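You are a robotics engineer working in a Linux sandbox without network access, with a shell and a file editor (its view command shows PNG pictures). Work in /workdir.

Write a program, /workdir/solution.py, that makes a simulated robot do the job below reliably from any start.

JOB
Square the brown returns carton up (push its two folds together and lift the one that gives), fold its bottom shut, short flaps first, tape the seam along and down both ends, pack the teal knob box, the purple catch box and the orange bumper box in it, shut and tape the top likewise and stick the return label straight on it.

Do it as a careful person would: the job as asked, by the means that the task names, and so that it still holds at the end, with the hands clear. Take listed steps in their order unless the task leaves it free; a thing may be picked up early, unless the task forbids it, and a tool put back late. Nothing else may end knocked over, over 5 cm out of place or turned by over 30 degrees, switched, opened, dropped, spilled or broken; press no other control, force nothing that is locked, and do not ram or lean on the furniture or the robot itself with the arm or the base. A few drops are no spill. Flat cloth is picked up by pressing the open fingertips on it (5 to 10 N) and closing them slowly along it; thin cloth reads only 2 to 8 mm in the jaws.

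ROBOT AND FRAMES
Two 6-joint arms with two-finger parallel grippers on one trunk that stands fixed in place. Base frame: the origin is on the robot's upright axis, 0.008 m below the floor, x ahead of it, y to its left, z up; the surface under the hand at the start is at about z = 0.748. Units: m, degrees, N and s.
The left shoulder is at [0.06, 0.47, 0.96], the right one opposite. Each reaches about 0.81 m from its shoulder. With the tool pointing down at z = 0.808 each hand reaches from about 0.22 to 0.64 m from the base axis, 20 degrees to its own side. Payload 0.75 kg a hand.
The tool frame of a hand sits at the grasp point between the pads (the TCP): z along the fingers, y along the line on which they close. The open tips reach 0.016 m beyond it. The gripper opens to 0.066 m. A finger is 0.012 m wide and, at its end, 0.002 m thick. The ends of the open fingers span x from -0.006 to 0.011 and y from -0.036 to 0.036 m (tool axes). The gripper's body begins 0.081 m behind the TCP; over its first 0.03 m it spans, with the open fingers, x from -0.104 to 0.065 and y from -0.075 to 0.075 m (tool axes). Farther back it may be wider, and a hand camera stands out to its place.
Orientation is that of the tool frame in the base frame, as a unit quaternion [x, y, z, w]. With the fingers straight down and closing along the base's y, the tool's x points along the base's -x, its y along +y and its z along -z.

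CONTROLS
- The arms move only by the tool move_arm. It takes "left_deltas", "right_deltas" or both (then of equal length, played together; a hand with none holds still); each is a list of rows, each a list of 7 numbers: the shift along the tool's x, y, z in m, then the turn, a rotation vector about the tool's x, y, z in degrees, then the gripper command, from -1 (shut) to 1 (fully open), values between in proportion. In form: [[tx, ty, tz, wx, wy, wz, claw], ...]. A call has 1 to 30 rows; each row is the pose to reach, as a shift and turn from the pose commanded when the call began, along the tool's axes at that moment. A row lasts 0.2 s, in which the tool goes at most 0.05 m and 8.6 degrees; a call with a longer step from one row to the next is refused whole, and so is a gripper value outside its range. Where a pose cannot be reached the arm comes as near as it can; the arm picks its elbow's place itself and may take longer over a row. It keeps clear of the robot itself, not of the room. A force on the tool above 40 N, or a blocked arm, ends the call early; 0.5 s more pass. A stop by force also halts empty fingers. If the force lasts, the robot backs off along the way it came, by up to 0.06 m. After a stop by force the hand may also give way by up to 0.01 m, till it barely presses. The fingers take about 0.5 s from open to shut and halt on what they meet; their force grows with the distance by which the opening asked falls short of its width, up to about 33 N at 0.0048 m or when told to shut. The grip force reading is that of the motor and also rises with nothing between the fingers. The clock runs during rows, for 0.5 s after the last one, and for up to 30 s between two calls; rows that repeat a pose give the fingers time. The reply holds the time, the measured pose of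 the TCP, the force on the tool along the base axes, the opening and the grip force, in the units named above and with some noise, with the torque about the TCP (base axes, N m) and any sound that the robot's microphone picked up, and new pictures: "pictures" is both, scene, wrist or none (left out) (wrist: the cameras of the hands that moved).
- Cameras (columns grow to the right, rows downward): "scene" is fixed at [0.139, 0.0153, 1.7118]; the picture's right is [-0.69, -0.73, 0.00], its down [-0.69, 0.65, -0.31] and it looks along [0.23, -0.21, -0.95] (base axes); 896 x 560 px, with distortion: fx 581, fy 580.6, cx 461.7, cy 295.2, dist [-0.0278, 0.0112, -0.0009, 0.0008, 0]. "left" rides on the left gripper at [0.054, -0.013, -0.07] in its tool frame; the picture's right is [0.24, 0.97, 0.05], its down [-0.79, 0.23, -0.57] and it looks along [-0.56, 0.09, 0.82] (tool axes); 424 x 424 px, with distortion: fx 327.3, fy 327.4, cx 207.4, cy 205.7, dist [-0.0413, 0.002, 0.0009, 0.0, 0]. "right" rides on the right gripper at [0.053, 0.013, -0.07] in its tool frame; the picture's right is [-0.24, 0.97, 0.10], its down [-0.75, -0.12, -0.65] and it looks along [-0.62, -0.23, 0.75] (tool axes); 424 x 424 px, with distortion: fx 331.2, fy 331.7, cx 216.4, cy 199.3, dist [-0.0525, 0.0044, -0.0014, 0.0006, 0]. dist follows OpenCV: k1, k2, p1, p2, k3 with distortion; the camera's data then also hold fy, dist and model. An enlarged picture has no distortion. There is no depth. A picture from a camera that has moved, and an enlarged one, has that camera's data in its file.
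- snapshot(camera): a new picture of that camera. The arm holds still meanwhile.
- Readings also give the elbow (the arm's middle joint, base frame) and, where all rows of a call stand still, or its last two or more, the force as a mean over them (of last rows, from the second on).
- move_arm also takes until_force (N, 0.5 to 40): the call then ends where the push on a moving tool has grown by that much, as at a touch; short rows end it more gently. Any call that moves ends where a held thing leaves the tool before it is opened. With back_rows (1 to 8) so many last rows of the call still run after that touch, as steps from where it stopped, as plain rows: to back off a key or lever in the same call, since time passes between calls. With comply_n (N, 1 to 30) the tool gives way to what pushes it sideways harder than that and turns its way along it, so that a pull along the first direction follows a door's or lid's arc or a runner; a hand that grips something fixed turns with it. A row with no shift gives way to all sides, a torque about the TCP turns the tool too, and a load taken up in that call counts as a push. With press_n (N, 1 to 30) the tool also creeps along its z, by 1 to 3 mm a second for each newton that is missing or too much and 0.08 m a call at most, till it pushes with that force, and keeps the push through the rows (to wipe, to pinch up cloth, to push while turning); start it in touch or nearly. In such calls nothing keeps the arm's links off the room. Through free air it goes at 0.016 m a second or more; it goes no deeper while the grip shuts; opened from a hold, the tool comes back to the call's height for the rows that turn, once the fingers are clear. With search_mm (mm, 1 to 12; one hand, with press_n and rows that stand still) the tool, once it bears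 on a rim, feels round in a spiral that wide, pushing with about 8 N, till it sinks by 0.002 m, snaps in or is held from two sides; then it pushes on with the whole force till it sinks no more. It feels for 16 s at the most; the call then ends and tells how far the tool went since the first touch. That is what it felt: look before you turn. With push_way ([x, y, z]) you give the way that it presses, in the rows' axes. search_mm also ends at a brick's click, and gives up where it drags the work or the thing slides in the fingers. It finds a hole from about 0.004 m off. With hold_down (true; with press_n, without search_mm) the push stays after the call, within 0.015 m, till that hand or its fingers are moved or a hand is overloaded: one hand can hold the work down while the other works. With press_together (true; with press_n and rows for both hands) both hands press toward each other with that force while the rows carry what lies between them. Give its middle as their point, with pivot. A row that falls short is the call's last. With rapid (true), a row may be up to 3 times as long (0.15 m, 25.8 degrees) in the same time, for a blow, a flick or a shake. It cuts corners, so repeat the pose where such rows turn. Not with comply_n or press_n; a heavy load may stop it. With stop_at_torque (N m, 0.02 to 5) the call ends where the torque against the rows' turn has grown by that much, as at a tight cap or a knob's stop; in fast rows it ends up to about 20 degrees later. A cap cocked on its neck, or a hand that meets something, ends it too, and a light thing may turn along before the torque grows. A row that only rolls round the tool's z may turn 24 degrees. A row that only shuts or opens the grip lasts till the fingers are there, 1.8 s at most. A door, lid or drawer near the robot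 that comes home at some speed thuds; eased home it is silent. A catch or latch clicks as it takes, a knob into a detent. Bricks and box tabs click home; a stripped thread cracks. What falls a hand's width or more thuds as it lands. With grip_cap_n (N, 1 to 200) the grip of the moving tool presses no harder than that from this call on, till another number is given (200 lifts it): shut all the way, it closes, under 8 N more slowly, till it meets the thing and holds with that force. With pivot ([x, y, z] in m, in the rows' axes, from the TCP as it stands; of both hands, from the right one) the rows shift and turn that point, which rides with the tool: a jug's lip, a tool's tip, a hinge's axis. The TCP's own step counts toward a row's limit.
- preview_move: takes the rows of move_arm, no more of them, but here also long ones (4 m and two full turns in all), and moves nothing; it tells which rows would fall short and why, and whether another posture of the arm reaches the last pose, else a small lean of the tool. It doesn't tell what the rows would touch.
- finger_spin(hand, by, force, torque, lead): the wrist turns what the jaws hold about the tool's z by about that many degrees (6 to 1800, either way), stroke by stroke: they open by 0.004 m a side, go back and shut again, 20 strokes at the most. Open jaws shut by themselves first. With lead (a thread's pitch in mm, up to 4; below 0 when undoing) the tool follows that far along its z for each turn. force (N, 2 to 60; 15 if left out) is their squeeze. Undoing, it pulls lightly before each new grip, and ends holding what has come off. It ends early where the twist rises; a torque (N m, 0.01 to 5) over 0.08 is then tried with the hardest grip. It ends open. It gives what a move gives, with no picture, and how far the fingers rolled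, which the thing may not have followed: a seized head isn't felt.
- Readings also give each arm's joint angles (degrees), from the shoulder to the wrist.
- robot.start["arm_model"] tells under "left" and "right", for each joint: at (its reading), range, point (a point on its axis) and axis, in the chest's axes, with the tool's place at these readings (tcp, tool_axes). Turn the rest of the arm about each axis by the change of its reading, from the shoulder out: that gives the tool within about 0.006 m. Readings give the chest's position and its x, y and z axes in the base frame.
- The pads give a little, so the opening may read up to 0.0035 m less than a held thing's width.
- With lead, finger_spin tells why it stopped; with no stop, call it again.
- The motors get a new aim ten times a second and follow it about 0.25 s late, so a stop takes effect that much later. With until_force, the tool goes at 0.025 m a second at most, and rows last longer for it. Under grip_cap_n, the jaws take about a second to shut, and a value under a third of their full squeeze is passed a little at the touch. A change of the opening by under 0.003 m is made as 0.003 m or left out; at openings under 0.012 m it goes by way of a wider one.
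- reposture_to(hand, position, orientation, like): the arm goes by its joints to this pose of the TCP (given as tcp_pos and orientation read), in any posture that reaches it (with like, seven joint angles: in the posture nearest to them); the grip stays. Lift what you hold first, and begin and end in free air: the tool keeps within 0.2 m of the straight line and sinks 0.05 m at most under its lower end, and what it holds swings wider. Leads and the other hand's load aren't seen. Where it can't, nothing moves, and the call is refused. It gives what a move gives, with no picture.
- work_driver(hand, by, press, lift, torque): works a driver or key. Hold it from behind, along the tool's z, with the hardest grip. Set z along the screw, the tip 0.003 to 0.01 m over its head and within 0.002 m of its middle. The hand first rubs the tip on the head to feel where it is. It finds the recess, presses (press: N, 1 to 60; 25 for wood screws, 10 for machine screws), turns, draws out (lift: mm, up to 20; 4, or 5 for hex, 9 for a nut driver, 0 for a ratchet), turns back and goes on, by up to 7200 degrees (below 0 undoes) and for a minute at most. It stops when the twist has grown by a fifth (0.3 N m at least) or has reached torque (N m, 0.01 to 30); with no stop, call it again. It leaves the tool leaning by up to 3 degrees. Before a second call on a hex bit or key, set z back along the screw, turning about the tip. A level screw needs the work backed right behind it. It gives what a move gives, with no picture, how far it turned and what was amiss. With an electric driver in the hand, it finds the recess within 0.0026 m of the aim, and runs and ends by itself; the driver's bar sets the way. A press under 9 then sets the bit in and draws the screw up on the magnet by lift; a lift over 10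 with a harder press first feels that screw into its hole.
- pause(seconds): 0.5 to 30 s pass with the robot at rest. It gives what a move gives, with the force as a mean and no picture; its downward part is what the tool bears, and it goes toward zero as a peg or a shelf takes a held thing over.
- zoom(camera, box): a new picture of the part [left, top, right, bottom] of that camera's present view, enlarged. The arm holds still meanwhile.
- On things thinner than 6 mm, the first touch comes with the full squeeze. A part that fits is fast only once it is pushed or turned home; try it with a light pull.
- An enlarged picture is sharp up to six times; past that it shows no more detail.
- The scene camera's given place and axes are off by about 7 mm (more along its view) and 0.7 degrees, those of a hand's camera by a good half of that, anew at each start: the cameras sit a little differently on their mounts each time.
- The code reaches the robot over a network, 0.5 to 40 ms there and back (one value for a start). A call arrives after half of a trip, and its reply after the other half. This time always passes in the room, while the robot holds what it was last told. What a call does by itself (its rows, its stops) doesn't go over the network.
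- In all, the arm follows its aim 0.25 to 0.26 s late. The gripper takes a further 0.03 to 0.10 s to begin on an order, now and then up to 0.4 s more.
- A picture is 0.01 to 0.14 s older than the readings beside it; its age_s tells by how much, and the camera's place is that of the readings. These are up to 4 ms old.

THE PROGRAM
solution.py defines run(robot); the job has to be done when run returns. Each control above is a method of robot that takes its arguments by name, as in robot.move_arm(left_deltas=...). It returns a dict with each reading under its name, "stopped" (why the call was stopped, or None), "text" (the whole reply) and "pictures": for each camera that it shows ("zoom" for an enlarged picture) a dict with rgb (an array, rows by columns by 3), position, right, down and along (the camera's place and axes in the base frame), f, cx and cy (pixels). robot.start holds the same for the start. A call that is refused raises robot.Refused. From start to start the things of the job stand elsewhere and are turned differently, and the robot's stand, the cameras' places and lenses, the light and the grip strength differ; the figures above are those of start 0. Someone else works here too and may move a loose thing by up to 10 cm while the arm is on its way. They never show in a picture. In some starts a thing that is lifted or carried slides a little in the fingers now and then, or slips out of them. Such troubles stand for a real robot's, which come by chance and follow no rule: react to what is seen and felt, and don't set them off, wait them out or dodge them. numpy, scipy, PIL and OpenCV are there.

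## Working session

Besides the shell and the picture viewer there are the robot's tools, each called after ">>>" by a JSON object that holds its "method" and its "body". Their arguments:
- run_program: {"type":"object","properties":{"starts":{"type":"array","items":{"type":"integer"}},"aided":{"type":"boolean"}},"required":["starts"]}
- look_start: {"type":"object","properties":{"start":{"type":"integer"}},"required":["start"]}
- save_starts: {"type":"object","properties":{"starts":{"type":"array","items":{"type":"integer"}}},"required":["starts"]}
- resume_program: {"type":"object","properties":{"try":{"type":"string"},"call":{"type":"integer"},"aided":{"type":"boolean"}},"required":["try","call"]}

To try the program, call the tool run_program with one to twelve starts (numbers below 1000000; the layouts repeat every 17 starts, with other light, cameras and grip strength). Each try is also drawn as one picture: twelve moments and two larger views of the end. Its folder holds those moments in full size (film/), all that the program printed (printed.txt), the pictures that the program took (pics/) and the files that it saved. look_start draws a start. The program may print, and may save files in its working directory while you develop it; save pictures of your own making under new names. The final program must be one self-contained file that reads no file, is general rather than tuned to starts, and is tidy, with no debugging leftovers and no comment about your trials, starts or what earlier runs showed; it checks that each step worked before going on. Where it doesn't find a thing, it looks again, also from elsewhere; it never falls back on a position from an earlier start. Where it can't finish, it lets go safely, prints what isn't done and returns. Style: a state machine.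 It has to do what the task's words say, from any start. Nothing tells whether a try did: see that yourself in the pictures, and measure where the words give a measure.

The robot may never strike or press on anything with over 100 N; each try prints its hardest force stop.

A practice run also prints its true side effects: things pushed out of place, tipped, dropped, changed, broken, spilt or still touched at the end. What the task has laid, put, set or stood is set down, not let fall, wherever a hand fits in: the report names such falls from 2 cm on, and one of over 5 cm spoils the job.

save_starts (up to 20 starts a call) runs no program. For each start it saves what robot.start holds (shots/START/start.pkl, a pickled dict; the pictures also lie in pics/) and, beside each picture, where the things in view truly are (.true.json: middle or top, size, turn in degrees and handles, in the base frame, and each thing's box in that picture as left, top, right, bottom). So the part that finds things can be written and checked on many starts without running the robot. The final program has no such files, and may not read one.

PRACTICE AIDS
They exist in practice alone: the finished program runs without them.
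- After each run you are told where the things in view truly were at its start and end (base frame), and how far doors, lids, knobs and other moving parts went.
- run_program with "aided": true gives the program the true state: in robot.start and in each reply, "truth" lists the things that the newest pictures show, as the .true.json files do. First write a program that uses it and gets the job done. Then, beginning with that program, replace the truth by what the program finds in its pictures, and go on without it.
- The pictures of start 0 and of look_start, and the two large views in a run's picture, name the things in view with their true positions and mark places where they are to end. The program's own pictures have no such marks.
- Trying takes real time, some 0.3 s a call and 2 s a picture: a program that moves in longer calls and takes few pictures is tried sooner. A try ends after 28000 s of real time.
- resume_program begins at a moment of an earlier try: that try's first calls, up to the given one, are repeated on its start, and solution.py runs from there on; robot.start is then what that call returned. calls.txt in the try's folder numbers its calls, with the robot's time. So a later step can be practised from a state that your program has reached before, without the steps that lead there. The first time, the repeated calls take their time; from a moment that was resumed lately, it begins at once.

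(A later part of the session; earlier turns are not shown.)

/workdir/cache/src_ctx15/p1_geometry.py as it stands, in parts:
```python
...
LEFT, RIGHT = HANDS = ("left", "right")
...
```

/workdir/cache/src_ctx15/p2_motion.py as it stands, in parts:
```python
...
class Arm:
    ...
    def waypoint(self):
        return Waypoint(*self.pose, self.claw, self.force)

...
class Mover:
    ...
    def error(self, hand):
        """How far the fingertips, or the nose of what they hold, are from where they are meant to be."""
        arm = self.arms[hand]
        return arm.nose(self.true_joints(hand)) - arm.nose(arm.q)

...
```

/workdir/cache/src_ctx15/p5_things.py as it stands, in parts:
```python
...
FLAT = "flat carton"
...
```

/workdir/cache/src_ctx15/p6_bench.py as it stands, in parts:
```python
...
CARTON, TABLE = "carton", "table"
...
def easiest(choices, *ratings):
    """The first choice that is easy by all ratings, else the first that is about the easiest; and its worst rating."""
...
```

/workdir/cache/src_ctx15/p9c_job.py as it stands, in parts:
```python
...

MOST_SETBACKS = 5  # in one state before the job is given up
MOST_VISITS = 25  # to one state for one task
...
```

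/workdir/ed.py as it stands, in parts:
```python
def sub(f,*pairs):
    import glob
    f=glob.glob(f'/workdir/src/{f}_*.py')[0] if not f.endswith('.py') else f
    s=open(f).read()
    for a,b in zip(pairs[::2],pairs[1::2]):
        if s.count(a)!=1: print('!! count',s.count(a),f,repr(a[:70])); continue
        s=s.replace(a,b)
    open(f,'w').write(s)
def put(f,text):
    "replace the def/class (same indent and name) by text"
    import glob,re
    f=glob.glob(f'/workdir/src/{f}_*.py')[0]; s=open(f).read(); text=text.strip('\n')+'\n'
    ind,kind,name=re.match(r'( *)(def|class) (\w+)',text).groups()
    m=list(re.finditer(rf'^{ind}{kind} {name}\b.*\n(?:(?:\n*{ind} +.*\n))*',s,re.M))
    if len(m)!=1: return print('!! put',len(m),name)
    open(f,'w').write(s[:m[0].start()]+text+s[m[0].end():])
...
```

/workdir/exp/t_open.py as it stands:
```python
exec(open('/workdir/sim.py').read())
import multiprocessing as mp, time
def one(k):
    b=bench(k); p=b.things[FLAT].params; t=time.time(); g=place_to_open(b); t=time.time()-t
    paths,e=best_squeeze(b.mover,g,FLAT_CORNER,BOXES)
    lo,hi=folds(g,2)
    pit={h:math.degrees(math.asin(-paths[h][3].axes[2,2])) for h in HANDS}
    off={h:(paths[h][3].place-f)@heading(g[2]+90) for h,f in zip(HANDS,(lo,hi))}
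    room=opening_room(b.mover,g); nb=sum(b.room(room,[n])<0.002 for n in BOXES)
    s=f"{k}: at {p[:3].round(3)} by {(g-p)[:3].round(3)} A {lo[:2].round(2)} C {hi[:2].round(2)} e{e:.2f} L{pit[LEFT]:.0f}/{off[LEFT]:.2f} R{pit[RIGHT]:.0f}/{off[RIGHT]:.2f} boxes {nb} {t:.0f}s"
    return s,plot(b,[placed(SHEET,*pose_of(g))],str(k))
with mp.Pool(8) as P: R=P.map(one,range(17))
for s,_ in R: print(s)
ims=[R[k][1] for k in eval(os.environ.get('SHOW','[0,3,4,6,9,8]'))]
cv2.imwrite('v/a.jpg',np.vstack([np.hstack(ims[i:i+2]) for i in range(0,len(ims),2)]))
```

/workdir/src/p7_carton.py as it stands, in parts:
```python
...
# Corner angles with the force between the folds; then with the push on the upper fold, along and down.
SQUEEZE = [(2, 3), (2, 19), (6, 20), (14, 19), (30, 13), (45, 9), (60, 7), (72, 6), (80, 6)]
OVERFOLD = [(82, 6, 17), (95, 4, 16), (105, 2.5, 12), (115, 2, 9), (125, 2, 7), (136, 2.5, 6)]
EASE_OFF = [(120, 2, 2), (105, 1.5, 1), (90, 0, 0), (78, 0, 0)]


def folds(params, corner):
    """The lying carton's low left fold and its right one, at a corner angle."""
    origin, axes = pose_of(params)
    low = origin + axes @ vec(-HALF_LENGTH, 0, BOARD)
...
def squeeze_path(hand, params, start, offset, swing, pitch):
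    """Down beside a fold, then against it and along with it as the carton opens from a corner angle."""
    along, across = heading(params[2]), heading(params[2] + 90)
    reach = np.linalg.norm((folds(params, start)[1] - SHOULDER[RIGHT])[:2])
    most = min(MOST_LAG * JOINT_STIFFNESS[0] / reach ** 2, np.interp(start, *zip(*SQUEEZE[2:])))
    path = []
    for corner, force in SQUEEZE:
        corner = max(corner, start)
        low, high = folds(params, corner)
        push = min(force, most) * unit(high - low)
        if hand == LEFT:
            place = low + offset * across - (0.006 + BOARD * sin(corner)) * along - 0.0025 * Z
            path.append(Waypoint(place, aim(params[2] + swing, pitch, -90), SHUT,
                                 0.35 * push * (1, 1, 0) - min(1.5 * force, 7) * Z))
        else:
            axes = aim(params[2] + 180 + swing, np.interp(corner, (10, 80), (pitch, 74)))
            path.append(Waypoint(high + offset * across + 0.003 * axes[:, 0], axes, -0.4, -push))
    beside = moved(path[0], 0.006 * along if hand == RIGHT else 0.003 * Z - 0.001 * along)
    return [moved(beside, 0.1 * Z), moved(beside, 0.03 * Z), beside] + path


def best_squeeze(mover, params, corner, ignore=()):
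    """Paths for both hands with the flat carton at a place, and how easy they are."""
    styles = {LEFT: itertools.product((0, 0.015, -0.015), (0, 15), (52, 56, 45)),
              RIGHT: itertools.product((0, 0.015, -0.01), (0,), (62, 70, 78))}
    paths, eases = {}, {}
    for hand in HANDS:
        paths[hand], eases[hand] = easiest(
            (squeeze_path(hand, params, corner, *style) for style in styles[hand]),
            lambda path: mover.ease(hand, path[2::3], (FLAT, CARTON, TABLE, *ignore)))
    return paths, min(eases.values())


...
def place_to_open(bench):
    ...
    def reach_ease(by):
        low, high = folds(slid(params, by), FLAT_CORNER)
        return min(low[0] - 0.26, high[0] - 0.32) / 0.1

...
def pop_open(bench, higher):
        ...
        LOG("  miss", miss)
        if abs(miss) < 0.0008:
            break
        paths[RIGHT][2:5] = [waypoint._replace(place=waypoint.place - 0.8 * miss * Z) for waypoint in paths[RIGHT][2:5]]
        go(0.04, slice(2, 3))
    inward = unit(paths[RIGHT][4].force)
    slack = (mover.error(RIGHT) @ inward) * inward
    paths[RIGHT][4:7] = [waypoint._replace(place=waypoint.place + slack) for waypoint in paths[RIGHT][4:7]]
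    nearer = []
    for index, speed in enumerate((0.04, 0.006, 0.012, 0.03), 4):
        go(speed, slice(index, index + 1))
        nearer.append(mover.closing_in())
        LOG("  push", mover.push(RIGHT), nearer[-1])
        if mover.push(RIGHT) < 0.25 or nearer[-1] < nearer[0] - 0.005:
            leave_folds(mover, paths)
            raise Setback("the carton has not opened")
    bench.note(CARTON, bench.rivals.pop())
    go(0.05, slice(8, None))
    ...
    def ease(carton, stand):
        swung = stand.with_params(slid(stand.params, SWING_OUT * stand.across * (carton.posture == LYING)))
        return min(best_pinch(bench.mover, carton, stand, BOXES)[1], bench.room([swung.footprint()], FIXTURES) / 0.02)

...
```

```bash
cd /workdir && cat > _e.py <<'EOF'
from ed import *
sub('p7','''SQUEEZE = [(2, 3), (2, 19), (6, 20), (14, 19), (30, 13)''','''SQUEEZE = [(2, 3), (2, 19), (6, 21), (14, 23), (30, 13)''',
'''np.interp(start, *zip(*SQUEEZE[2:]))''','''np.interp(start, *zip(*SQUEEZE[3:]))''',
'''EASE_OFF = [(120, 2, 2), (105, 1.5, 1), (90, 0, 0), (78, 0, 0)]
''','''EASE_OFF = [(120, 2, 2), (105, 1.5, 1), (90, 0, 0), (78, 0, 0)]
# Where along its fold a hand pushes, its swing and its pitch; the cramped styles slip more easily.
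SQUEEZE_STYLES = {LEFT: list(itertools.product((0, 0.015, -0.015), (0, 15), (52, 56, 45))),
                  RIGHT: list(itertools.product((0, 0.015, -0.01), (0,), (62, 70, 78)))}
CRAMPED_STYLES = {LEFT: [(0, 0, 62), (-0.02, 0, 62)], RIGHT: [(-0.02, 0, 78)]}
''',
'''return min(low[0] - 0.26, high[0] - 0.32) / 0.1''','''return min(low[0] - 0.2, high[0] - 0.26) / 0.2''',
'''    nearer = []
''','''    paths[LEFT][4:] = [waypoint._replace(place=waypoint.place + mover.error(LEFT)) for waypoint in paths[LEFT][4:]]
    nearer = []
''')
put('p7','''def best_squeeze(mover, params, corner, ignore=()):
    """Paths for both hands with the flat carton at a place, and how easy they are."""
    paths, eases = {}, {}
    for hand in HANDS:
        path = functools.partial(squeeze_path, hand, params, corner)
        best, eases[hand] = easiest(
            SQUEEZE_STYLES[hand] + CRAMPED_STYLES[hand], lambda style: 0.42 if style in CRAMPED_STYLES[hand] else 1,
            lambda style: mover.ease(hand, path(*style)[2::3], (FLAT, CARTON, TABLE, *ignore)))
        paths[hand] = path(*best)
    return paths, min(eases.values())
''')
sub('p9c','MOST_SETBACKS = 5 ','MOST_SETBACKS = 9 ')
EOF
./B SET_IN_PLACE; time python3 - < exp/t_open.py | cut -d' ' -f1,2- | sed 's/at \[[^]]*\]//'; grep -n "setbacks\[" src/p9c_job.py | cut -c1-140; python3 ed.py missing_strokes
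```

```text
built
0:  by [0. 0. 0.] A [ 0.33 -0.1 ] C [ 0.42 -0.45] e0.75 L52/-0.00 R62/-0.00 boxes 0 0s
1:  by [-0.026 -0.015  0.   ] A [ 0.44 -0.07] C [ 0.42 -0.43] e0.87 L52/-0.01 R78/-0.01 boxes 1 7s
2:  by [-0.017 -0.047  0.   ] A [0.42 0.06] C [ 0.43 -0.31] e0.59 L56/-0.00 R70/-0.00 boxes 0 4s
3:  by [0.049 0.009 0.   ] A [0.35 0.01] C [ 0.43 -0.35] e0.77 L52/-0.00 R78/0.01 boxes 1 6s
4:  by [0.049 0.009 0.   ] A [0.33 0.07] C [ 0.45 -0.28] e0.55 L52/-0.00 R78/0.02 boxes 1 4s
5:  by [-0.049  0.009  0.   ] A [ 0.41 -0.15] C [ 0.39 -0.51] e0.54 L45/-0.02 R78/-0.00 boxes 1 6s
6:  by [0.032 0.038 0.   ] A [ 0.35 -0.04] C [ 0.37 -0.41] e0.65 L52/-0.00 R78/-0.00 boxes 2 3s
7:  by [-0.01   0.028  0.   ] A [0.37 0.01] C [ 0.47 -0.34] e0.73 L52/-0.00 R78/0.00 boxes 2 5s
8:  by [-0.032  0.038  0.   ] A [0.38 0.07] C [ 0.43 -0.3 ] e0.58 L52/0.00 R78/-0.00 boxes 2 5s
9:  by [0.   0.03 0.  ] A [ 0.3  -0.01] C [ 0.37 -0.37] e0.69 L52/-0.00 R78/-0.00 boxes 1 4s
10:  by [-0.098 -0.017  0.   ] A [ 0.46 -0.05] C [ 0.37 -0.41] e0.74 L52/0.00 R62/-0.00 boxes 1 6s
11:  by [-0.043  0.025  0.   ] A [ 0.35 -0.  ] C [ 0.39 -0.37] e0.66 L56/0.00 R78/0.00 boxes 1 4s
12:  by [0. 0. 0.] A [ 0.34 -0.06] C [ 0.4  -0.43] e0.80 L52/0.00 R70/-0.00 boxes 2 5s
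13:  by [0. 0. 0.] A [ 0.44 -0.02] C [ 0.41 -0.39] e0.74 L52/-0.00 R62/0.00 boxes 1 3s
14:  by [-0.03  -0.005  0.   ] A [ 0.38 -0.01] C [ 0.39 -0.37] e0.46 L56/0.00 R78/-0.01 boxes 1 3s
15:  by [-0.015 -0.003  0.   ] A [ 0.34 -0.11] C [ 0.34 -0.48] e0.42 L56/-0.01 R78/-0.02 boxes 1 2s
16:  by [0. 0. 0.] A [ 0.39 -0.02] C [ 0.38 -0.39] e1.00 L52/0.00 R70/-0.00 boxes 1 3s
75:        caught = self.setbacks[self.step(State.FOLD_SHORT)] > self.visits[self.step(State.SPREAD_LONG)]
95:        self.setbacks[self.step(self.interrupted)] += 1
96:        if self.setbacks[self.step(self.interrupted)] > MOST_SETBACKS:
105:        self.bench.survey(self.setbacks[self.step(State.SURVEY)])
120:        pop_open(self.bench, (0, -0.0012, 0.0006)[self.setbacks[self.step(State.OPEN_UP)] % 3])
157:        enough = CREASED[self.flaps[0]] - 2 * self.setbacks[self.step(State.CREASE_SHORT)]
196:        self.taping.to_do = missing_strokes(self.bench, self.taping, self.setbacks[self.step(State.CHECK_TAPE)])
def missing_strokes(bench, taping, patches):
    """Looks at the seam and at both ends; returns the strokes from the first to the last that has left no tape.

    Glare can hide tape, so a stroke that has twice been heard to take counts as done.
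    After two patches, an end that is taped most of the way down will do.
    """
    views = []
    for aside in (0, -20, 20):
        carton = bench.things[CARTON]
        for hand, end, swing in ((RIGHT, 1, -55), (LEFT, -1, 15)):
            bench.watch(carton.top(end * END_FACE), [hand], swing + aside, end * carton.along)
        carton = bench.look(CARTON)
        views += bench.views
        bare = [index for index, stroke in enumerate(STROKES) if taping.taken.count(stroke) < 2
                for along, up in stroke.spots
                if (patches < 2 or up > END_SPOTS[-1]) and looks_bare(carton, views, along, up)]
        LOG("bare", bare, SPOT())
        if not bare:
            return []
    return STROKES[bare[0]:bare[-1] + 1]

real	0m14.531s
user	0m27.996s
sys	0m0.185s
```

>>> {"method": "run_program", "body": {"starts": [513,516,519,510,514,511,315,312,247,304,303,316], "aided": true}}

```text
start 513: the program ran to its end; ended at 180 s after 93 calls; force stops 0; side effects: none; picture: runs/097_start513/film.png
truly, at the start (base frame, m): brown returns carton middle [0.32, -0.1, 0.743], turned -77.0 degrees; teal knob box middle [0.303, 0.136, 0.759], turned 157.0 degrees; brown returns carton inside top [0.276, -0.11, 0.82], turned -77.0 degrees; purple catch box middle [0.405, 0.107, 0.758], turned 60.0 degrees; orange bumper box middle [0.362, 0.21, 0.756], turned 170.0 degrees; return label middle [0.514, 0.079, 0.816], turned -92.0 degrees; label feeder middle [0.54, 0.079, 0.779], turned -92.0 degrees; brown returns carton back top flap middle [0.44, -0.226, 0.752], turned to 0.0 degrees (shut 90.0, open 0.0); door panel middle [0.457, 0.273, 0.756], turned -5.0 degrees; brown returns carton back wall middle [0.353, -0.246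, 0.752], turned to 178.0 degrees (shut 90.0, open 0.0); door panel middle [0.322, 0.286, 0.756], turned -5.0 degrees; press-in hinge middle [0.56, 0.221, 0.779], turned -60.0 degrees; brown returns carton left top flap middle [0.395, -0.047, 0.75], turned to 0.0 degrees (shut 90.0, open 0.0); brown returns carton back bottom flap middle [0.267, -0.266, 0.752], turned to 0.0 degrees (shut 90.0, open 0.0); brown returns carton front top flap middle [0.406, -0.08, 0.743], turned to 0.0 degrees (shut 90.0, open 0.0); brown returns carton left wall middle [0.312, -0.066, 0.75], turned to 2.0 degrees (shut 90.0, open 0.0)
truly, at the end (base frame, m): brown returns carton middle [0.344, -0.092, 0.743], turned -89.0 degrees; teal knob box middle [0.303, 0.136, 0.759], turned 157.0 degrees; brown returns carton inside top [0.299, -0.093, 0.82], turned -89.0 degrees; purple catch box middle [0.404, 0.136, 0.758], turned 60.0 degrees; orange bumper box middle [0.362, 0.21, 0.756], turned 170.0 degrees; return label middle [0.514, 0.08, 0.816], turned -92.0 degrees; brown returns carton back wall middle [0.344, -0.101, 0.896], turned to 93.6 degrees (shut 90.0, open 0.0); brown returns carton right wall middle [0.347, -0.208, 0.82], turned to 86.4 degrees (shut 90.0, open 0.0); brown returns carton back bottom flap middle [0.255, -0.103, 0.896], turned to 0.0 degrees (shut 90.0, open 0.0); brown returns carton right bottom flap middle [0.262, -0.21, 0.82], turned to -0.0 degrees (shut 90.0, open 0.0); brown returns carton back top flap middle [0.432, -0.099, 0.904], turned to -11.5 degrees (shut 90.0, open 0.0); brown returns carton right top flap middle [0.432, -0.205, 0.82], turned to 1.3 degrees (shut 90.0, open 0.0); brown returns carton front bottom flap middle [0.255, -0.094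, 0.744], turned to 1.1 degrees (shut 90.0, open 0.0); brown returns carton left wall middle [0.341, 0.016, 0.82], turned to 86.4 degrees (shut 90.0, open 0.0); red tape gun middle [0.354, -0.466, 0.77], turned 46.0 degrees; brown returns carton front top flap middle [0.433, -0.09, 0.744], turned to 1.2 degrees (shut 90.0, open 0.0)
truly, parts that move: brown returns carton back top flap turns from 90 (shut) to 0 (open) degrees: 0 at the start, -24.6 to 0 on the way, -11.5 at the end; brown returns carton back wall turns from 90 (shut) to 0 (open) degrees: 178 at the start, 45 to 178 on the way, 93.6 at the end; brown returns carton left top flap turns from 90 (shut) to 0 (open) degrees: 0 at the start, 0 to 33 on the way, 16.8 at the end; brown returns carton back bottom flap turns from 90 (shut) to 0 (open) degrees: 0 at the start, 0 to 0 on the way, 0 at the end; brown returns carton front top flap turns from 90 (shut) to 0 (open) degrees: 0 at the start, 0 to 1.2 on the way, 1.2 at the end; brown returns carton left wall turns from 90 (shut) to 0 (open) degrees: 2 at the start, 2 to 135 on the way, 86.4 at the end; brown returns carton right wall turns from 90 (shut) to 0 (open) degrees: 2 at the start, 2 to 135 on the way, 86.4 at the end; brown returns carton right top flap turns from 90 (shut) to 0 (open) degrees: -0 at the start, -0 to 1.3 on the way, 1.3 at the end

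start 516: the program ran to its end; ended at 269 s after 150 calls; force stops 0; side effects: none; picture: runs/097_start516/film.png
truly, at the start (base frame, m): brown returns carton middle [0.324, -0.192, 0.738], turned -87.0 degrees; teal knob box middle [0.315, 0.145, 0.754], turned 77.0 degrees; brown returns carton inside top [0.28, -0.194, 0.815], turned -87.0 degrees; purple catch box middle [0.398, 0.051, 0.753], turned 78.0 degrees; orange bumper box middle [0.281, 0.025, 0.751], turned -21.0 degrees; return label middle [0.514, 0.051, 0.812], turned -90.0 degrees; brown returns carton back top flap middle [0.421, -0.337, 0.747], turned to 0.0 degrees (shut 90.0, open 0.0); brown returns carton back wall middle [0.332, -0.341, 0.747], turned to 178.0 degrees (shut 90.0, open 0.0); red tape gun middle [0.345, -0.519, 0.765], turned -9.0 degrees; brown returns carton back bottom flap middle [0.243, -0.346, 0.747], turned to 0.0 degrees (shut 90.0, open 0.0); carton leaflet middle [0.657, -0.272, 0.869], turned -94.0 degrees; brown returns carton front top flap middle [0.413, -0.187, 0.738], turned to 0.0 degrees (shut 90.0, open 0.0); brown returns carton left top flap middle [0.407, -0.152, 0.745], turned to 0.0 degrees (shut 90.0, open 0.0); brown returns carton left wall middle [0.323, -0.157, 0.745], turned to 2.0 degrees (shut 90.0, open 0.0); door panel middle [0.311, 0.254, 0.751], turned -9.0 degrees; brown returns carton left bottom flap middle [0.238, -0.161, 0.745], turned to 0.0 degrees (shut 90.0, open 0.0)
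truly, at the end (base frame, m): brown returns carton middle [0.363, -0.159, 0.738], turned -88.0 degrees; teal knob box middle [0.315, 0.145, 0.754], turned 77.0 degrees; brown returns carton inside top [0.319, -0.161, 0.815], turned -88.0 degrees; purple catch box middle [0.397, 0.065, 0.753], turned 108.0 degrees; orange bumper box middle [0.251, 0.055, 0.751], turned -81.0 degrees; return label middle [0.514, 0.051, 0.812], turned -90.0 degrees; brown returns carton right bottom flap middle [0.281, -0.27, 0.815], turned to 0.0 degrees (shut 90.0, open 0.0); brown returns carton right wall middle [0.366, -0.267, 0.815], turned to 92.7 degrees (shut 90.0, open 0.0); brown returns carton back bottom flap middle [0.274, -0.155, 0.892], turned to 0.1 degrees (shut 90.0, open 0.0); brown returns carton back wall middle [0.363, -0.152, 0.892], turned to 87.3 degrees (shut 90.0, open 0.0); brown returns carton right top flap middle [0.451, -0.265, 0.815], turned to 0.1 degrees (shut 90.0, open 0.0); brown returns carton left bottom flap middle [0.275, -0.046, 0.815], turned to 0.0 degrees (shut 90.0, open 0.0); brown returns carton left wall middle [0.36, -0.044, 0.815], turned to 92.7 degrees (shut 90.0, open 0.0); brown returns carton back top flap middle [0.452, -0.15, 0.893], turned to -1.3 degrees (shut 90.0, open 0.0); brown returns carton front bottom flap middle [0.274, -0.162, 0.739], turned to 1.2 degrees (shut 90.0, open 0.0); red tape gun middle [0.345, -0.519, 0.765], turned -9.0 degrees
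truly, parts that move: brown returns carton back top flap turns from 90 (shut) to 0 (open) degrees: 0 at the start, -9.3 to 0.1 on the way, -1.3 at the end; brown returns carton back wall turns from 90 (shut) to 0 (open) degrees: 178 at the start, 45 to 178 on the way, 87.3 at the end; brown returns carton back bottom flap turns from 90 (shut) to 0 (open) degrees: 0 at the start, 0 to 0.1 on the way, 0.1 at the end; brown returns carton front top flap turns from 90 (shut) to 0 (open) degrees: 0 at the start, 0 to 0.2 on the way, 0.2 at the end; brown returns carton left top flap turns from 90 (shut) to 0 (open) degrees: 0 at the start, 0 to 1.2 on the way, 1.2 at the end; brown returns carton left wall turns from 90 (shut) to 0 (open) degrees: 2 at the start, 2 to 135 on the way, 92.7 at the end; brown returns carton left bottom flap turns from 90 (shut) to 0 (open) degrees: 0 at the start, 0 to 0 on the way, 0 at the end; brown returns carton front bottom flap turns from 90 (shut) to 0 (open) degrees: 0 at the start, 0 to 1.2 on the way, 1.2 at the end

start 519: the program ran to its end; ended at 183 s after 84 calls; force stops 0; side effects: none; picture: runs/097_start519/film.png
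truly, at the start (base frame, m): brown returns carton middle [0.319, -0.143, 0.752], turned -79.0 degrees; teal knob box middle [0.265, 0.038, 0.768], turned 31.0 degrees; brown returns carton inside top [0.275, -0.151, 0.828], turned -79.0 degrees; purple catch box middle [0.44, 0.148, 0.767], turned -107.0 degrees; orange bumper box middle [0.31, 0.184, 0.765], turned -117.0 degrees; return label middle [0.561, 0.104, 0.825], turned -99.0 degrees; brown returns carton back top flap middle [0.434, -0.273, 0.761], turned to 0.0 degrees (shut 90.0, open 0.0); brown returns carton back wall middle [0.347, -0.29, 0.761], turned to 178.0 degrees (shut 90.0, open 0.0); brown returns carton front top flap middle [0.406, -0.126, 0.752], turned to 0.0 degrees (shut 90.0, open 0.0); brown returns carton left top flap middle [0.396, -0.092, 0.758], turned to 0.0 degrees (shut 90.0, open 0.0); brown returns carton left wall middle [0.312, -0.108, 0.758], turned to 2.0 degrees (shut 90.0, open 0.0); brown returns carton back bottom flap middle [0.26, -0.307, 0.761], turned to 0.0 degrees (shut 90.0, open 0.0); carton leaflet middle [0.643, -0.206, 0.882], turned -98.0 degrees; brown returns carton front bottom flap middle [0.232, -0.16, 0.752], turned to 0.0 degrees (shut 90.0, open 0.0); brown returns carton left bottom flap middle [0.229, -0.124, 0.758], turned to 0.0 degrees (shut 90.0, open 0.0); red tape gun middle [0.388, -0.492, 0.779], turned 31.0 degrees
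truly, at the end (base frame, m): brown returns carton middle [0.329, -0.115, 0.752], turned -93.0 degrees; teal knob box middle [0.471, 0.072, 0.768], turned 86.0 degrees; purple catch box middle [0.443, 0.174, 0.767], turned -99.0 degrees; orange bumper box middle [0.31, 0.184, 0.765], turned -117.0 degrees; return label middle [0.561, 0.104, 0.825], turned -99.0 degrees; brown returns carton left bottom flap middle [0.249, 0.004, 0.828], turned to -0.0 degrees (shut 90.0, open 0.0); brown returns carton right wall middle [0.324, -0.223, 0.829], turned to 92.6 degrees (shut 90.0, open 0.0); brown returns carton left wall middle [0.334, 0.0, 0.828], turned to 92.6 degrees (shut 90.0, open 0.0); brown returns carton right bottom flap middle [0.239, -0.219, 0.828], turned to 0.0 degrees (shut 90.0, open 0.0); brown returns carton back bottom flap middle [0.24, -0.104, 0.905], turned to 0.0 degrees (shut 90.0, open 0.0); brown returns carton right top flap middle [0.409, -0.227, 0.828], turned to 0.0 degrees (shut 90.0, open 0.0); brown returns carton back wall middle [0.329, -0.108, 0.905], turned to 87.4 degrees (shut 90.0, open 0.0); brown returns carton left top flap middle [0.419, -0.005, 0.828], turned to 1.2 degrees (shut 90.0, open 0.0); red tape gun middle [0.388, -0.492, 0.779], turned 31.0 degrees; brown returns carton back top flap middle [0.418, -0.112, 0.906], turned to -1.0 degrees (shut 90.0, open 0.0); door panel middle [0.32, 0.315, 0.765], turned -19.0 degrees
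truly, parts that move: brown returns carton back top flap turns from 90 (shut) to 0 (open) degrees: 0 at the start, -1 to 0 on the way, -1 at the end; brown returns carton back wall turns from 90 (shut) to 0 (open) degrees: 178 at the start, 45 to 178 on the way, 87.4 at the end; brown returns carton front top flap turns from 90 (shut) to 0 (open) degrees: 0 at the start, 0 to 0 on the way, 0 at the end; brown returns carton left top flap turns from 90 (shut) to 0 (open) degrees: 0 at the start, 0 to 5.1 on the way, 1.2 at the end; brown returns carton left wall turns from 90 (shut) to 0 (open) degrees: 2 at the start, 2 to 135 on the way, 92.6 at the end; brown returns carton back bottom flap turns from 90 (shut) to 0 (open) degrees: 0 at the start, 0 to 0 on the way, 0 at the end; brown returns carton front bottom flap turns from 90 (shut) to 0 (open) degrees: 0 at the start, 0 to 0.2 on the way, 0.2 at the end; brown returns carton left bottom flap turns from 90 (shut) to 0 (open) degrees: 0 at the start, 0 to 0 on the way, -0 at the end

start 510: the program ran to its end; ended at 141 s after 69 calls; force stops 0; side effects: none; picture: runs/097_start510/film.png
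truly, at the start (base frame, m): brown returns carton middle [0.357, -0.201, 0.75], turned -76.0 degrees; teal knob box middle [0.276, 0.021, 0.766], turned 25.0 degrees; brown returns carton inside top [0.313, -0.212, 0.826], turned -76.0 degrees; purple catch box middle [0.389, 0.064, 0.765], turned 85.0 degrees; orange bumper box middle [0.256, 0.129, 0.763], turned 48.0 degrees; return label middle [0.53, 0.081, 0.823], turned -108.0 degrees; brown returns carton back wall middle [0.393, -0.346, 0.759], turned to 178.0 degrees (shut 90.0, open 0.0); brown returns carton back top flap middle [0.479, -0.325, 0.759], turned to 0.0 degrees (shut 90.0, open 0.0); brown returns carton back bottom flap middle [0.307, -0.368, 0.759], turned to 0.0 degrees (shut 90.0, open 0.0); door panel middle [0.395, 0.228, 0.763], turned 4.0 degrees; door panel middle [0.26, 0.218, 0.763], turned 4.0 degrees; brown returns carton front top flap middle [0.443, -0.179, 0.75], turned to 0.0 degrees (shut 90.0, open 0.0); label feeder middle [0.554, 0.073, 0.785], turned -108.0 degrees; brown returns carton left wall middle [0.348, -0.167, 0.756], turned to 2.0 degrees (shut 90.0, open 0.0); brown returns carton left top flap middle [0.43, -0.146, 0.756], turned to 0.0 degrees (shut 90.0, open 0.0); carton leaflet middle [0.675, -0.238, 0.88], turned -84.0 degrees
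truly, at the end (base frame, m): brown returns carton middle [0.35, -0.178, 0.75], turned -75.0 degrees; teal knob box middle [0.276, 0.021, 0.766], turned 25.0 degrees; purple catch box middle [0.389, 0.064, 0.765], turned 85.0 degrees; orange bumper box middle [0.256, 0.129, 0.763], turned 48.0 degrees; return label middle [0.53, 0.081, 0.823], turned -108.0 degrees; brown returns carton back bottom flap middle [0.264, -0.198, 0.903], turned to 0.0 degrees (shut 90.0, open 0.0); brown returns carton right bottom flap middle [0.297, -0.306, 0.826], turned to 0.0 degrees (shut 90.0, open 0.0); brown returns carton back wall middle [0.35, -0.175, 0.903], turned to 89.0 degrees (shut 90.0, open 0.0); brown returns carton right wall middle [0.379, -0.284, 0.827], turned to 91.0 degrees (shut 90.0, open 0.0); brown returns carton left wall middle [0.321, -0.068, 0.826], turned to 91.0 degrees (shut 90.0, open 0.0); brown returns carton left top flap middle [0.403, -0.046, 0.826], turned to 0.0 degrees (shut 90.0, open 0.0); brown returns carton left bottom flap middle [0.239, -0.09, 0.826], turned to 0.0 degrees (shut 90.0, open 0.0); brown returns carton back top flap middle [0.435, -0.152, 0.903], turned to 0.0 degrees (shut 90.0, open 0.0); door panel middle [0.26, 0.218, 0.763], turned 4.0 degrees; brown returns carton right top flap middle [0.461, -0.262, 0.826], turned to 0.0 degrees (shut 90.0, open 0.0); door panel middle [0.395, 0.228, 0.763], turned 4.0 degrees
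truly, parts that move: brown returns carton back wall turns from 90 (shut) to 0 (open) degrees: 178 at the start, 46.1 to 178 on the way, 89 at the end; brown returns carton back top flap turns from 90 (shut) to 0 (open) degrees: 0 at the start, 0 to 0 on the way, 0 at the end; brown returns carton back bottom flap turns from 90 (shut) to 0 (open) degrees: 0 at the start, 0 to 0 on the way, 0 at the end; brown returns carton front top flap turns from 90 (shut) to 0 (open) degrees: 0 at the start, 0 to 0 on the way, 0 at the end; brown returns carton left wall turns from 90 (shut) to 0 (open) degrees: 2 at the start, 2 to 133.9 on the way, 91 at the end; brown returns carton left top flap turns from 90 (shut) to 0 (open) degrees: 0 at the start, 0 to 0 on the way, 0 at the end; brown returns carton front bottom flap turns from 90 (shut) to 0 (open) degrees: 0 at the start, 0 to 0 on the way, 0 at the end; brown returns carton left bottom flap turns from 90 (shut) to 0 (open) degrees: 0 at the start, 0 to 0 on the way, 0 at the end

start 514: the program ran to its end; ended at 204 s after 99 calls; force stops 0; side effects: none; picture: runs/097_start514/film.png
truly, at the start (base frame, m): teal knob box middle [0.284, 0.172, 0.763], turned 9.0 degrees; brown returns carton inside top [0.268, -0.064, 0.822], turned -72.0 degrees; purple catch box middle [0.388, 0.172, 0.762], turned 98.0 degrees; orange bumper box middle [0.332, 0.28, 0.76], turned -87.0 degrees; return label middle [0.512, 0.198, 0.819], turned -79.0 degrees; brown returns carton left wall middle [0.3, -0.017, 0.752], turned to 2.0 degrees (shut 90.0, open 0.0); brown returns carton left top flap middle [0.381, 0.009, 0.752], turned to 0.0 degrees (shut 90.0, open 0.0); brown returns carton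 front top flap middle [0.395, -0.023, 0.745], turned to 0.0 degrees (shut 90.0, open 0.0); door panel middle [0.434, 0.365, 0.758], turned 14.0 degrees; brown returns carton left bottom flap middle [0.219, -0.042, 0.752], turned to 0.0 degrees (shut 90.0, open 0.0); brown returns carton front bottom flap middle [0.226, -0.077, 0.745], turned to 0.0 degrees (shut 90.0, open 0.0); brown returns carton back wall middle [0.356, -0.193, 0.754], turned to 178.0 degrees (shut 90.0, open 0.0); brown returns carton back top flap middle [0.44, -0.166, 0.754], turned to 0.0 degrees (shut 90.0, open 0.0); door panel middle [0.284, 0.373, 0.758], turned -9.0 degrees; label feeder middle [0.537, 0.203, 0.781], turned -79.0 degrees; brown returns carton back bottom flap middle [0.271, -0.22, 0.754], turned to 0.0 degrees (shut 90.0, open 0.0)
truly, at the end (base frame, m): brown returns carton middle [0.337, -0.031, 0.745], turned -77.0 degrees; teal knob box middle [0.255, 0.263, 0.763], turned -81.0 degrees; brown returns carton inside top [0.294, -0.041, 0.822], turned -77.0 degrees; purple catch box middle [0.387, 0.19, 0.762], turned 8.0 degrees; orange bumper box middle [0.332, 0.28, 0.76], turned -87.0 degrees; return label middle [0.512, 0.198, 0.819], turned -79.0 degrees; brown returns carton right bottom flap middle [0.278, -0.156, 0.822], turned to 0.0 degrees (shut 90.0, open 0.0); brown returns carton right wall middle [0.361, -0.137, 0.822], turned to 92.6 degrees (shut 90.0, open 0.0); brown returns carton back bottom flap middle [0.249, -0.044, 0.9], turned to -1.3 degrees (shut 90.0, open 0.0); brown returns carton back wall middle [0.336, -0.025, 0.899], turned to 87.4 degrees (shut 90.0, open 0.0); brown returns carton right top flap middle [0.444, -0.119, 0.822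], turned to 0.0 degrees (shut 90.0, open 0.0); brown returns carton left wall middle [0.312, 0.081, 0.822], turned to 92.6 degrees (shut 90.0, open 0.0); brown returns carton left bottom flap middle [0.23, 0.06, 0.822], turned to 4.7 degrees (shut 90.0, open 0.0); brown returns carton back top flap middle [0.422, -0.005, 0.899], turned to 0.0 degrees (shut 90.0, open 0.0); brown returns carton left top flap middle [0.395, 0.1, 0.822], turned to 0.0 degrees (shut 90.0, open 0.0); brown returns carton front bottom flap middle [0.25, -0.051, 0.746], turned to 0.9 degrees (shut 90.0, open 0.0)
truly, parts that move: brown returns carton left wall turns from 90 (shut) to 0 (open) degrees: 2 at the start, 2 to 135 on the way, 92.6 at the end; brown returns carton left top flap turns from 90 (shut) to 0 (open) degrees: 0 at the start, 0 to 0 on the way, 0 at the end; brown returns carton front top flap turns from 90 (shut) to 0 (open) degrees: 0 at the start, 0 to 0 on the way, 0 at the end; brown returns carton left bottom flap turns from 90 (shut) to 0 (open) degrees: 0 at the start, 0 to 18.1 on the way, 4.7 at the end; brown returns carton front bottom flap turns from 90 (shut) to 0 (open) degrees: 0 at the start, 0 to 0.9 on the way, 0.9 at the end; brown returns carton back wall turns from 90 (shut) to 0 (open) degrees: 178 at the start, 45 to 178 on the way, 87.4 at the end; brown returns carton back top flap turns from 90 (shut) to 0 (open) degrees: 0 at the start, 0 to 0 on the way, 0 at the end; brown returns carton back bottom flap turns from 90 (shut) to 0 (open) degrees: 0 at the start, -2.8 to 0 on the way, -1.3 at the end

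start 511: the program ran to its end; ended at 173 s after 79 calls; force stops 0; side effects: none; picture: runs/097_start511/film.png
truly, at the start (base frame, m): brown returns carton middle [0.461, -0.157, 0.735], turned -94.0 degrees; teal knob box middle [0.489, 0.078, 0.751], turned -168.0 degrees; brown returns carton inside top [0.416, -0.154, 0.811], turned -94.0 degrees; purple catch box middle [0.43, 0.146, 0.75], turned -5.0 degrees; orange bumper box middle [0.489, -0.01, 0.748], turned -168.0 degrees; return label middle [0.6, 0.065, 0.808], turned -94.0 degrees; door panel middle [0.401, 0.247, 0.748], turned -4.0 degrees; brown returns carton left bottom flap middle [0.378, -0.117, 0.741], turned to 0.0 degrees (shut 90.0, open 0.0); brown returns carton front bottom flap middle [0.372, -0.152, 0.735], turned to 0.0 degrees (shut 90.0, open 0.0); brown returns carton left wall middle [0.463, -0.122, 0.741], turned to 2.0 degrees (shut 90.0, open 0.0); brown returns carton back bottom flap middle [0.363, -0.301, 0.744], turned to 0.0 degrees (shut 90.0, open 0.0); door panel middle [0.537, 0.239, 0.748], turned -4.0 degrees; brown returns carton back wall middle [0.452, -0.307, 0.744], turned to 178.0 degrees (shut 90.0, open 0.0); label feeder middle [0.626, 0.063, 0.77], turned -94.0 degrees; brown returns carton left top flap middle [0.548, -0.127, 0.741], turned to 0.0 degrees (shut 90.0, open 0.0); brown returns carton front top flap middle [0.55, -0.163, 0.735], turned to 0.0 degrees (shut 90.0, open 0.0)
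truly, at the end (base frame, m): brown returns carton middle [0.449, -0.159, 0.735], turned -95.0 degrees; teal knob box middle [0.489, 0.078, 0.751], turned -168.0 degrees; purple catch box middle [0.43, 0.146, 0.75], turned -5.0 degrees; orange bumper box middle [0.339, 0.05, 0.748], turned -109.0 degrees; return label middle [0.6, 0.065, 0.808], turned -94.0 degrees; brown returns carton left bottom flap middle [0.374, -0.037, 0.811], turned to 0.0 degrees (shut 90.0, open 0.0); brown returns carton back bottom flap middle [0.361, -0.145, 0.888], turned to 0.0 degrees (shut 90.0, open 0.0); brown returns carton left wall middle [0.458, -0.044, 0.811], turned to 92.7 degrees (shut 90.0, open 0.0); brown returns carton right bottom flap middle [0.356, -0.26, 0.811], turned to 0.0 degrees (shut 90.0, open 0.0); brown returns carton back wall middle [0.45, -0.152, 0.888], turned to 87.3 degrees (shut 90.0, open 0.0); brown returns carton right wall middle [0.44, -0.267, 0.812], turned to 92.7 degrees (shut 90.0, open 0.0); brown returns carton left top flap middle [0.543, -0.052, 0.811], turned to 1.3 degrees (shut 90.0, open 0.0); brown returns carton right top flap middle [0.525, -0.274, 0.811], turned to 0.0 degrees (shut 90.0, open 0.0); door panel middle [0.401, 0.247, 0.748], turned -4.0 degrees; brown returns carton back top flap middle [0.538, -0.159, 0.889], turned to -1.2 degrees (shut 90.0, open 0.0); brown returns carton front bottom flap middle [0.361, -0.152, 0.735], turned to 0.6 degrees (shut 90.0, open 0.0)
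truly, parts that move: brown returns carton left bottom flap turns from 90 (shut) to 0 (open) degrees: 0 at the start, 0 to 0 on the way, 0 at the end; brown returns carton front bottom flap turns from 90 (shut) to 0 (open) degrees: 0 at the start, 0 to 0.6 on the way, 0.6 at the end; brown returns carton left wall turns from 90 (shut) to 0 (open) degrees: 2 at the start, 2 to 135 on the way, 92.7 at the end; brown returns carton back bottom flap turns from 90 (shut) to 0 (open) degrees: 0 at the start, 0 to 0 on the way, 0 at the end; brown returns carton back wall turns from 90 (shut) to 0 (open) degrees: 178 at the start, 45 to 178 on the way, 87.3 at the end; brown returns carton left top flap turns from 90 (shut) to 0 (open) degrees: 0 at the start, 0 to 1.3 on the way, 1.3 at the end; brown returns carton front top flap turns from 90 (shut) to 0 (open) degrees: 0 at the start, 0 to 0 on the way, 0 at the end; brown returns carton back top flap turns from 90 (shut) to 0 (open) degrees: 0 at the start, -3.3 to 0 on the way, -1.2 at the end

start 315: the program ran to its end; ended at 183 s after 86 calls; force stops 0; side effects: none; picture: runs/097_start315/film.png
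truly, at the start (base frame, m): brown returns carton middle [0.319, -0.143, 0.752], turned -79.0 degrees; teal knob box middle [0.265, 0.038, 0.768], turned 31.0 degrees; brown returns carton inside top [0.275, -0.151, 0.828], turned -79.0 degrees; purple catch box middle [0.44, 0.148, 0.767], turned -107.0 degrees; orange bumper box middle [0.31, 0.184, 0.765], turned -117.0 degrees; return label middle [0.561, 0.104, 0.825], turned -99.0 degrees; brown returns carton left wall middle [0.312, -0.109, 0.758], turned to 2.0 degrees (shut 90.0, open 0.0); brown returns carton left top flap middle [0.396, -0.093, 0.758], turned to 0.0 degrees (shut 90.0, open 0.0); brown returns carton left bottom flap middle [0.229, -0.124, 0.758], turned to 0.0 degrees (shut 90.0, open 0.0); brown returns carton front top flap middle [0.406, -0.126, 0.752], turned to 0.0 degrees (shut 90.0, open 0.0); brown returns carton front bottom flap middle [0.232, -0.16, 0.752], turned to 0.0 degrees (shut 90.0, open 0.0); brown returns carton back wall middle [0.347, -0.29, 0.761], turned to 178.0 degrees (shut 90.0, open 0.0); brown returns carton back top flap middle [0.434, -0.274, 0.761], turned to 0.0 degrees (shut 90.0, open 0.0); brown returns carton back bottom flap middle [0.26, -0.307, 0.761], turned to 0.0 degrees (shut 90.0, open 0.0); door panel middle [0.321, 0.315, 0.765], turned -19.0 degrees; label feeder middle [0.587, 0.1, 0.787], turned -99.0 degrees
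truly, at the end (base frame, m): teal knob box middle [0.462, 0.044, 0.768], turned 94.0 degrees; purple catch box middle [0.44, 0.148, 0.767], turned -107.0 degrees; orange bumper box middle [0.31, 0.184, 0.765], turned -117.0 degrees; return label middle [0.561, 0.104, 0.825], turned -99.0 degrees; brown returns carton right bottom flap middle [0.266, -0.225, 0.828], turned to -0.0 degrees (shut 90.0, open 0.0); brown returns carton right wall middle [0.349, -0.209, 0.829], turned to 92.6 degrees (shut 90.0, open 0.0); brown returns carton back bottom flap middle [0.241, -0.112, 0.905], turned to -0.2 degrees (shut 90.0, open 0.0); brown returns carton back wall middle [0.328, -0.096, 0.905], turned to 87.4 degrees (shut 90.0, open 0.0); brown returns carton right top flap middle [0.433, -0.194, 0.828], turned to -0.0 degrees (shut 90.0, open 0.0); brown returns carton left wall middle [0.308, 0.011, 0.828], turned to 92.6 degrees (shut 90.0, open 0.0); brown returns carton left bottom flap middle [0.224, -0.006, 0.828], turned to 1.3 degrees (shut 90.0, open 0.0); brown returns carton left top flap middle [0.391, 0.026, 0.828], turned to -0.0 degrees (shut 90.0, open 0.0); brown returns carton back top flap middle [0.415, -0.079, 0.905], turned to 0.0 degrees (shut 90.0, open 0.0); brown returns carton front bottom flap middle [0.242, -0.119, 0.752], turned to 0.0 degrees (shut 90.0, open 0.0); red tape gun middle [0.388, -0.492, 0.779], turned 31.0 degrees; door panel middle [0.321, 0.315, 0.765], turned -19.0 degrees
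truly, parts that move: brown returns carton left wall turns from 90 (shut) to 0 (open) degrees: 2 at the start, 2 to 135 on the way, 92.6 at the end; brown returns carton left top flap turns from 90 (shut) to 0 (open) degrees: 0 at the start, 0 to 0 on the way, -0 at the end; brown returns carton left bottom flap turns from 90 (shut) to 0 (open) degrees: 0 at the start, 0 to 1.3 on the way, 1.3 at the end; brown returns carton front top flap turns from 90 (shut) to 0 (open) degrees: 0 at the start, 0 to 0.1 on the way, 0.1 at the end; brown returns carton front bottom flap turns from 90 (shut) to 0 (open) degrees: 0 at the start, 0 to 0 on the way, 0 at the end; brown returns carton back wall turns from 90 (shut) to 0 (open) degrees: 178 at the start, 45 to 178 on the way, 87.4 at the end; brown returns carton back top flap turns from 90 (shut) to 0 (open) degrees: 0 at the start, 0 to 0 on the way, 0 at the end; brown returns carton back bottom flap turns from 90 (shut) to 0 (open) degrees: 0 at the start, -0.2 to 0 on the way, -0.2 at the end

start 312: the program ran to its end; ended at 215 s after 107 calls; force stops 0; side effects: none; picture: runs/097_start312/film.png
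truly, at the start (base frame, m): brown returns carton middle [0.324, -0.192, 0.738], turned -87.0 degrees; teal knob box middle [0.315, 0.145, 0.754], turned 77.0 degrees; brown returns carton inside top [0.28, -0.194, 0.815], turned -87.0 degrees; purple catch box middle [0.397, 0.051, 0.753], turned 78.0 degrees; orange bumper box middle [0.281, 0.025, 0.751], turned -21.0 degrees; return label middle [0.514, 0.051, 0.812], turned -90.0 degrees; brown returns carton back top flap middle [0.421, -0.337, 0.747], turned to 0.0 degrees (shut 90.0, open 0.0); carton leaflet middle [0.657, -0.272, 0.869], turned -94.0 degrees; brown returns carton back wall middle [0.332, -0.341, 0.747], turned to 178.0 degrees (shut 90.0, open 0.0); red tape gun middle [0.345, -0.519, 0.765], turned -9.0 degrees; brown returns carton front top flap middle [0.413, -0.187, 0.738], turned to 0.0 degrees (shut 90.0, open 0.0); label feeder middle [0.54, 0.051, 0.774], turned -90.0 degrees; brown returns carton left top flap middle [0.408, -0.152, 0.745], turned to 0.0 degrees (shut 90.0, open 0.0); brown returns carton back bottom flap middle [0.243, -0.346, 0.747], turned to 0.0 degrees (shut 90.0, open 0.0); door panel middle [0.449, 0.227, 0.751], turned -8.0 degrees; brown returns carton left wall middle [0.323, -0.157, 0.745], turned to 2.0 degrees (shut 90.0, open 0.0)
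truly, at the end (base frame, m): brown returns carton middle [0.363, -0.158, 0.738], turned -89.0 degrees; teal knob box middle [0.315, 0.145, 0.754], turned 77.0 degrees; purple catch box middle [0.397, 0.064, 0.753], turned 108.0 degrees; orange bumper box middle [0.254, 0.041, 0.751], turned -21.0 degrees; return label middle [0.514, 0.051, 0.812], turned -90.0 degrees; brown returns carton right bottom flap middle [0.281, -0.269, 0.815], turned to -0.0 degrees (shut 90.0, open 0.0); brown returns carton right wall middle [0.366, -0.267, 0.815], turned to 92.5 degrees (shut 90.0, open 0.0); brown returns carton back bottom flap middle [0.274, -0.154, 0.892], turned to 0.0 degrees (shut 90.0, open 0.0); brown returns carton back wall middle [0.363, -0.151, 0.892], turned to 87.5 degrees (shut 90.0, open 0.0); brown returns carton right top flap middle [0.45, -0.265, 0.815], turned to -0.0 degrees (shut 90.0, open 0.0); brown returns carton left bottom flap middle [0.275, -0.045, 0.815], turned to 0.0 degrees (shut 90.0, open 0.0); brown returns carton back top flap middle [0.452, -0.149, 0.893], turned to -1.3 degrees (shut 90.0, open 0.0); brown returns carton left wall middle [0.36, -0.043, 0.815], turned to 92.5 degrees (shut 90.0, open 0.0); brown returns carton front bottom flap middle [0.274, -0.16, 0.739], turned to 1.3 degrees (shut 90.0, open 0.0); red tape gun middle [0.345, -0.519, 0.765], turned -9.0 degrees; brown returns carton left top flap middle [0.445, -0.045, 0.815], turned to 6.3 degrees (shut 90.0, open 0.0)
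truly, parts that move: brown returns carton back top flap turns from 90 (shut) to 0 (open) degrees: 0 at the start, -11.9 to 0 on the way, -1.3 at the end; brown returns carton back wall turns from 90 (shut) to 0 (open) degrees: 178 at the start, 45 to 178 on the way, 87.5 at the end; brown returns carton front top flap turns from 90 (shut) to 0 (open) degrees: 0 at the start, 0 to 0.1 on the way, 0.1 at the end; brown returns carton left top flap turns from 90 (shut) to 0 (open) degrees: 0 at the start, 0 to 6.3 on the way, 6.3 at the end; brown returns carton back bottom flap turns from 90 (shut) to 0 (open) degrees: 0 at the start, 0 to 0 on the way, 0 at the end; brown returns carton left wall turns from 90 (shut) to 0 (open) degrees: 2 at the start, 2 to 135 on the way, 92.5 at the end; brown returns carton left bottom flap turns from 90 (shut) to 0 (open) degrees: 0 at the start, 0 to 0 on the way, 0 at the end; brown returns carton front bottom flap turns from 90 (shut) to 0 (open) degrees: 0 at the start, 0 to 1.3 on the way, 1.3 at the end

start 247: the program ran to its end; ended at 185 s after 90 calls; force stops 0; side effects: none; picture: runs/097_start247/film.png
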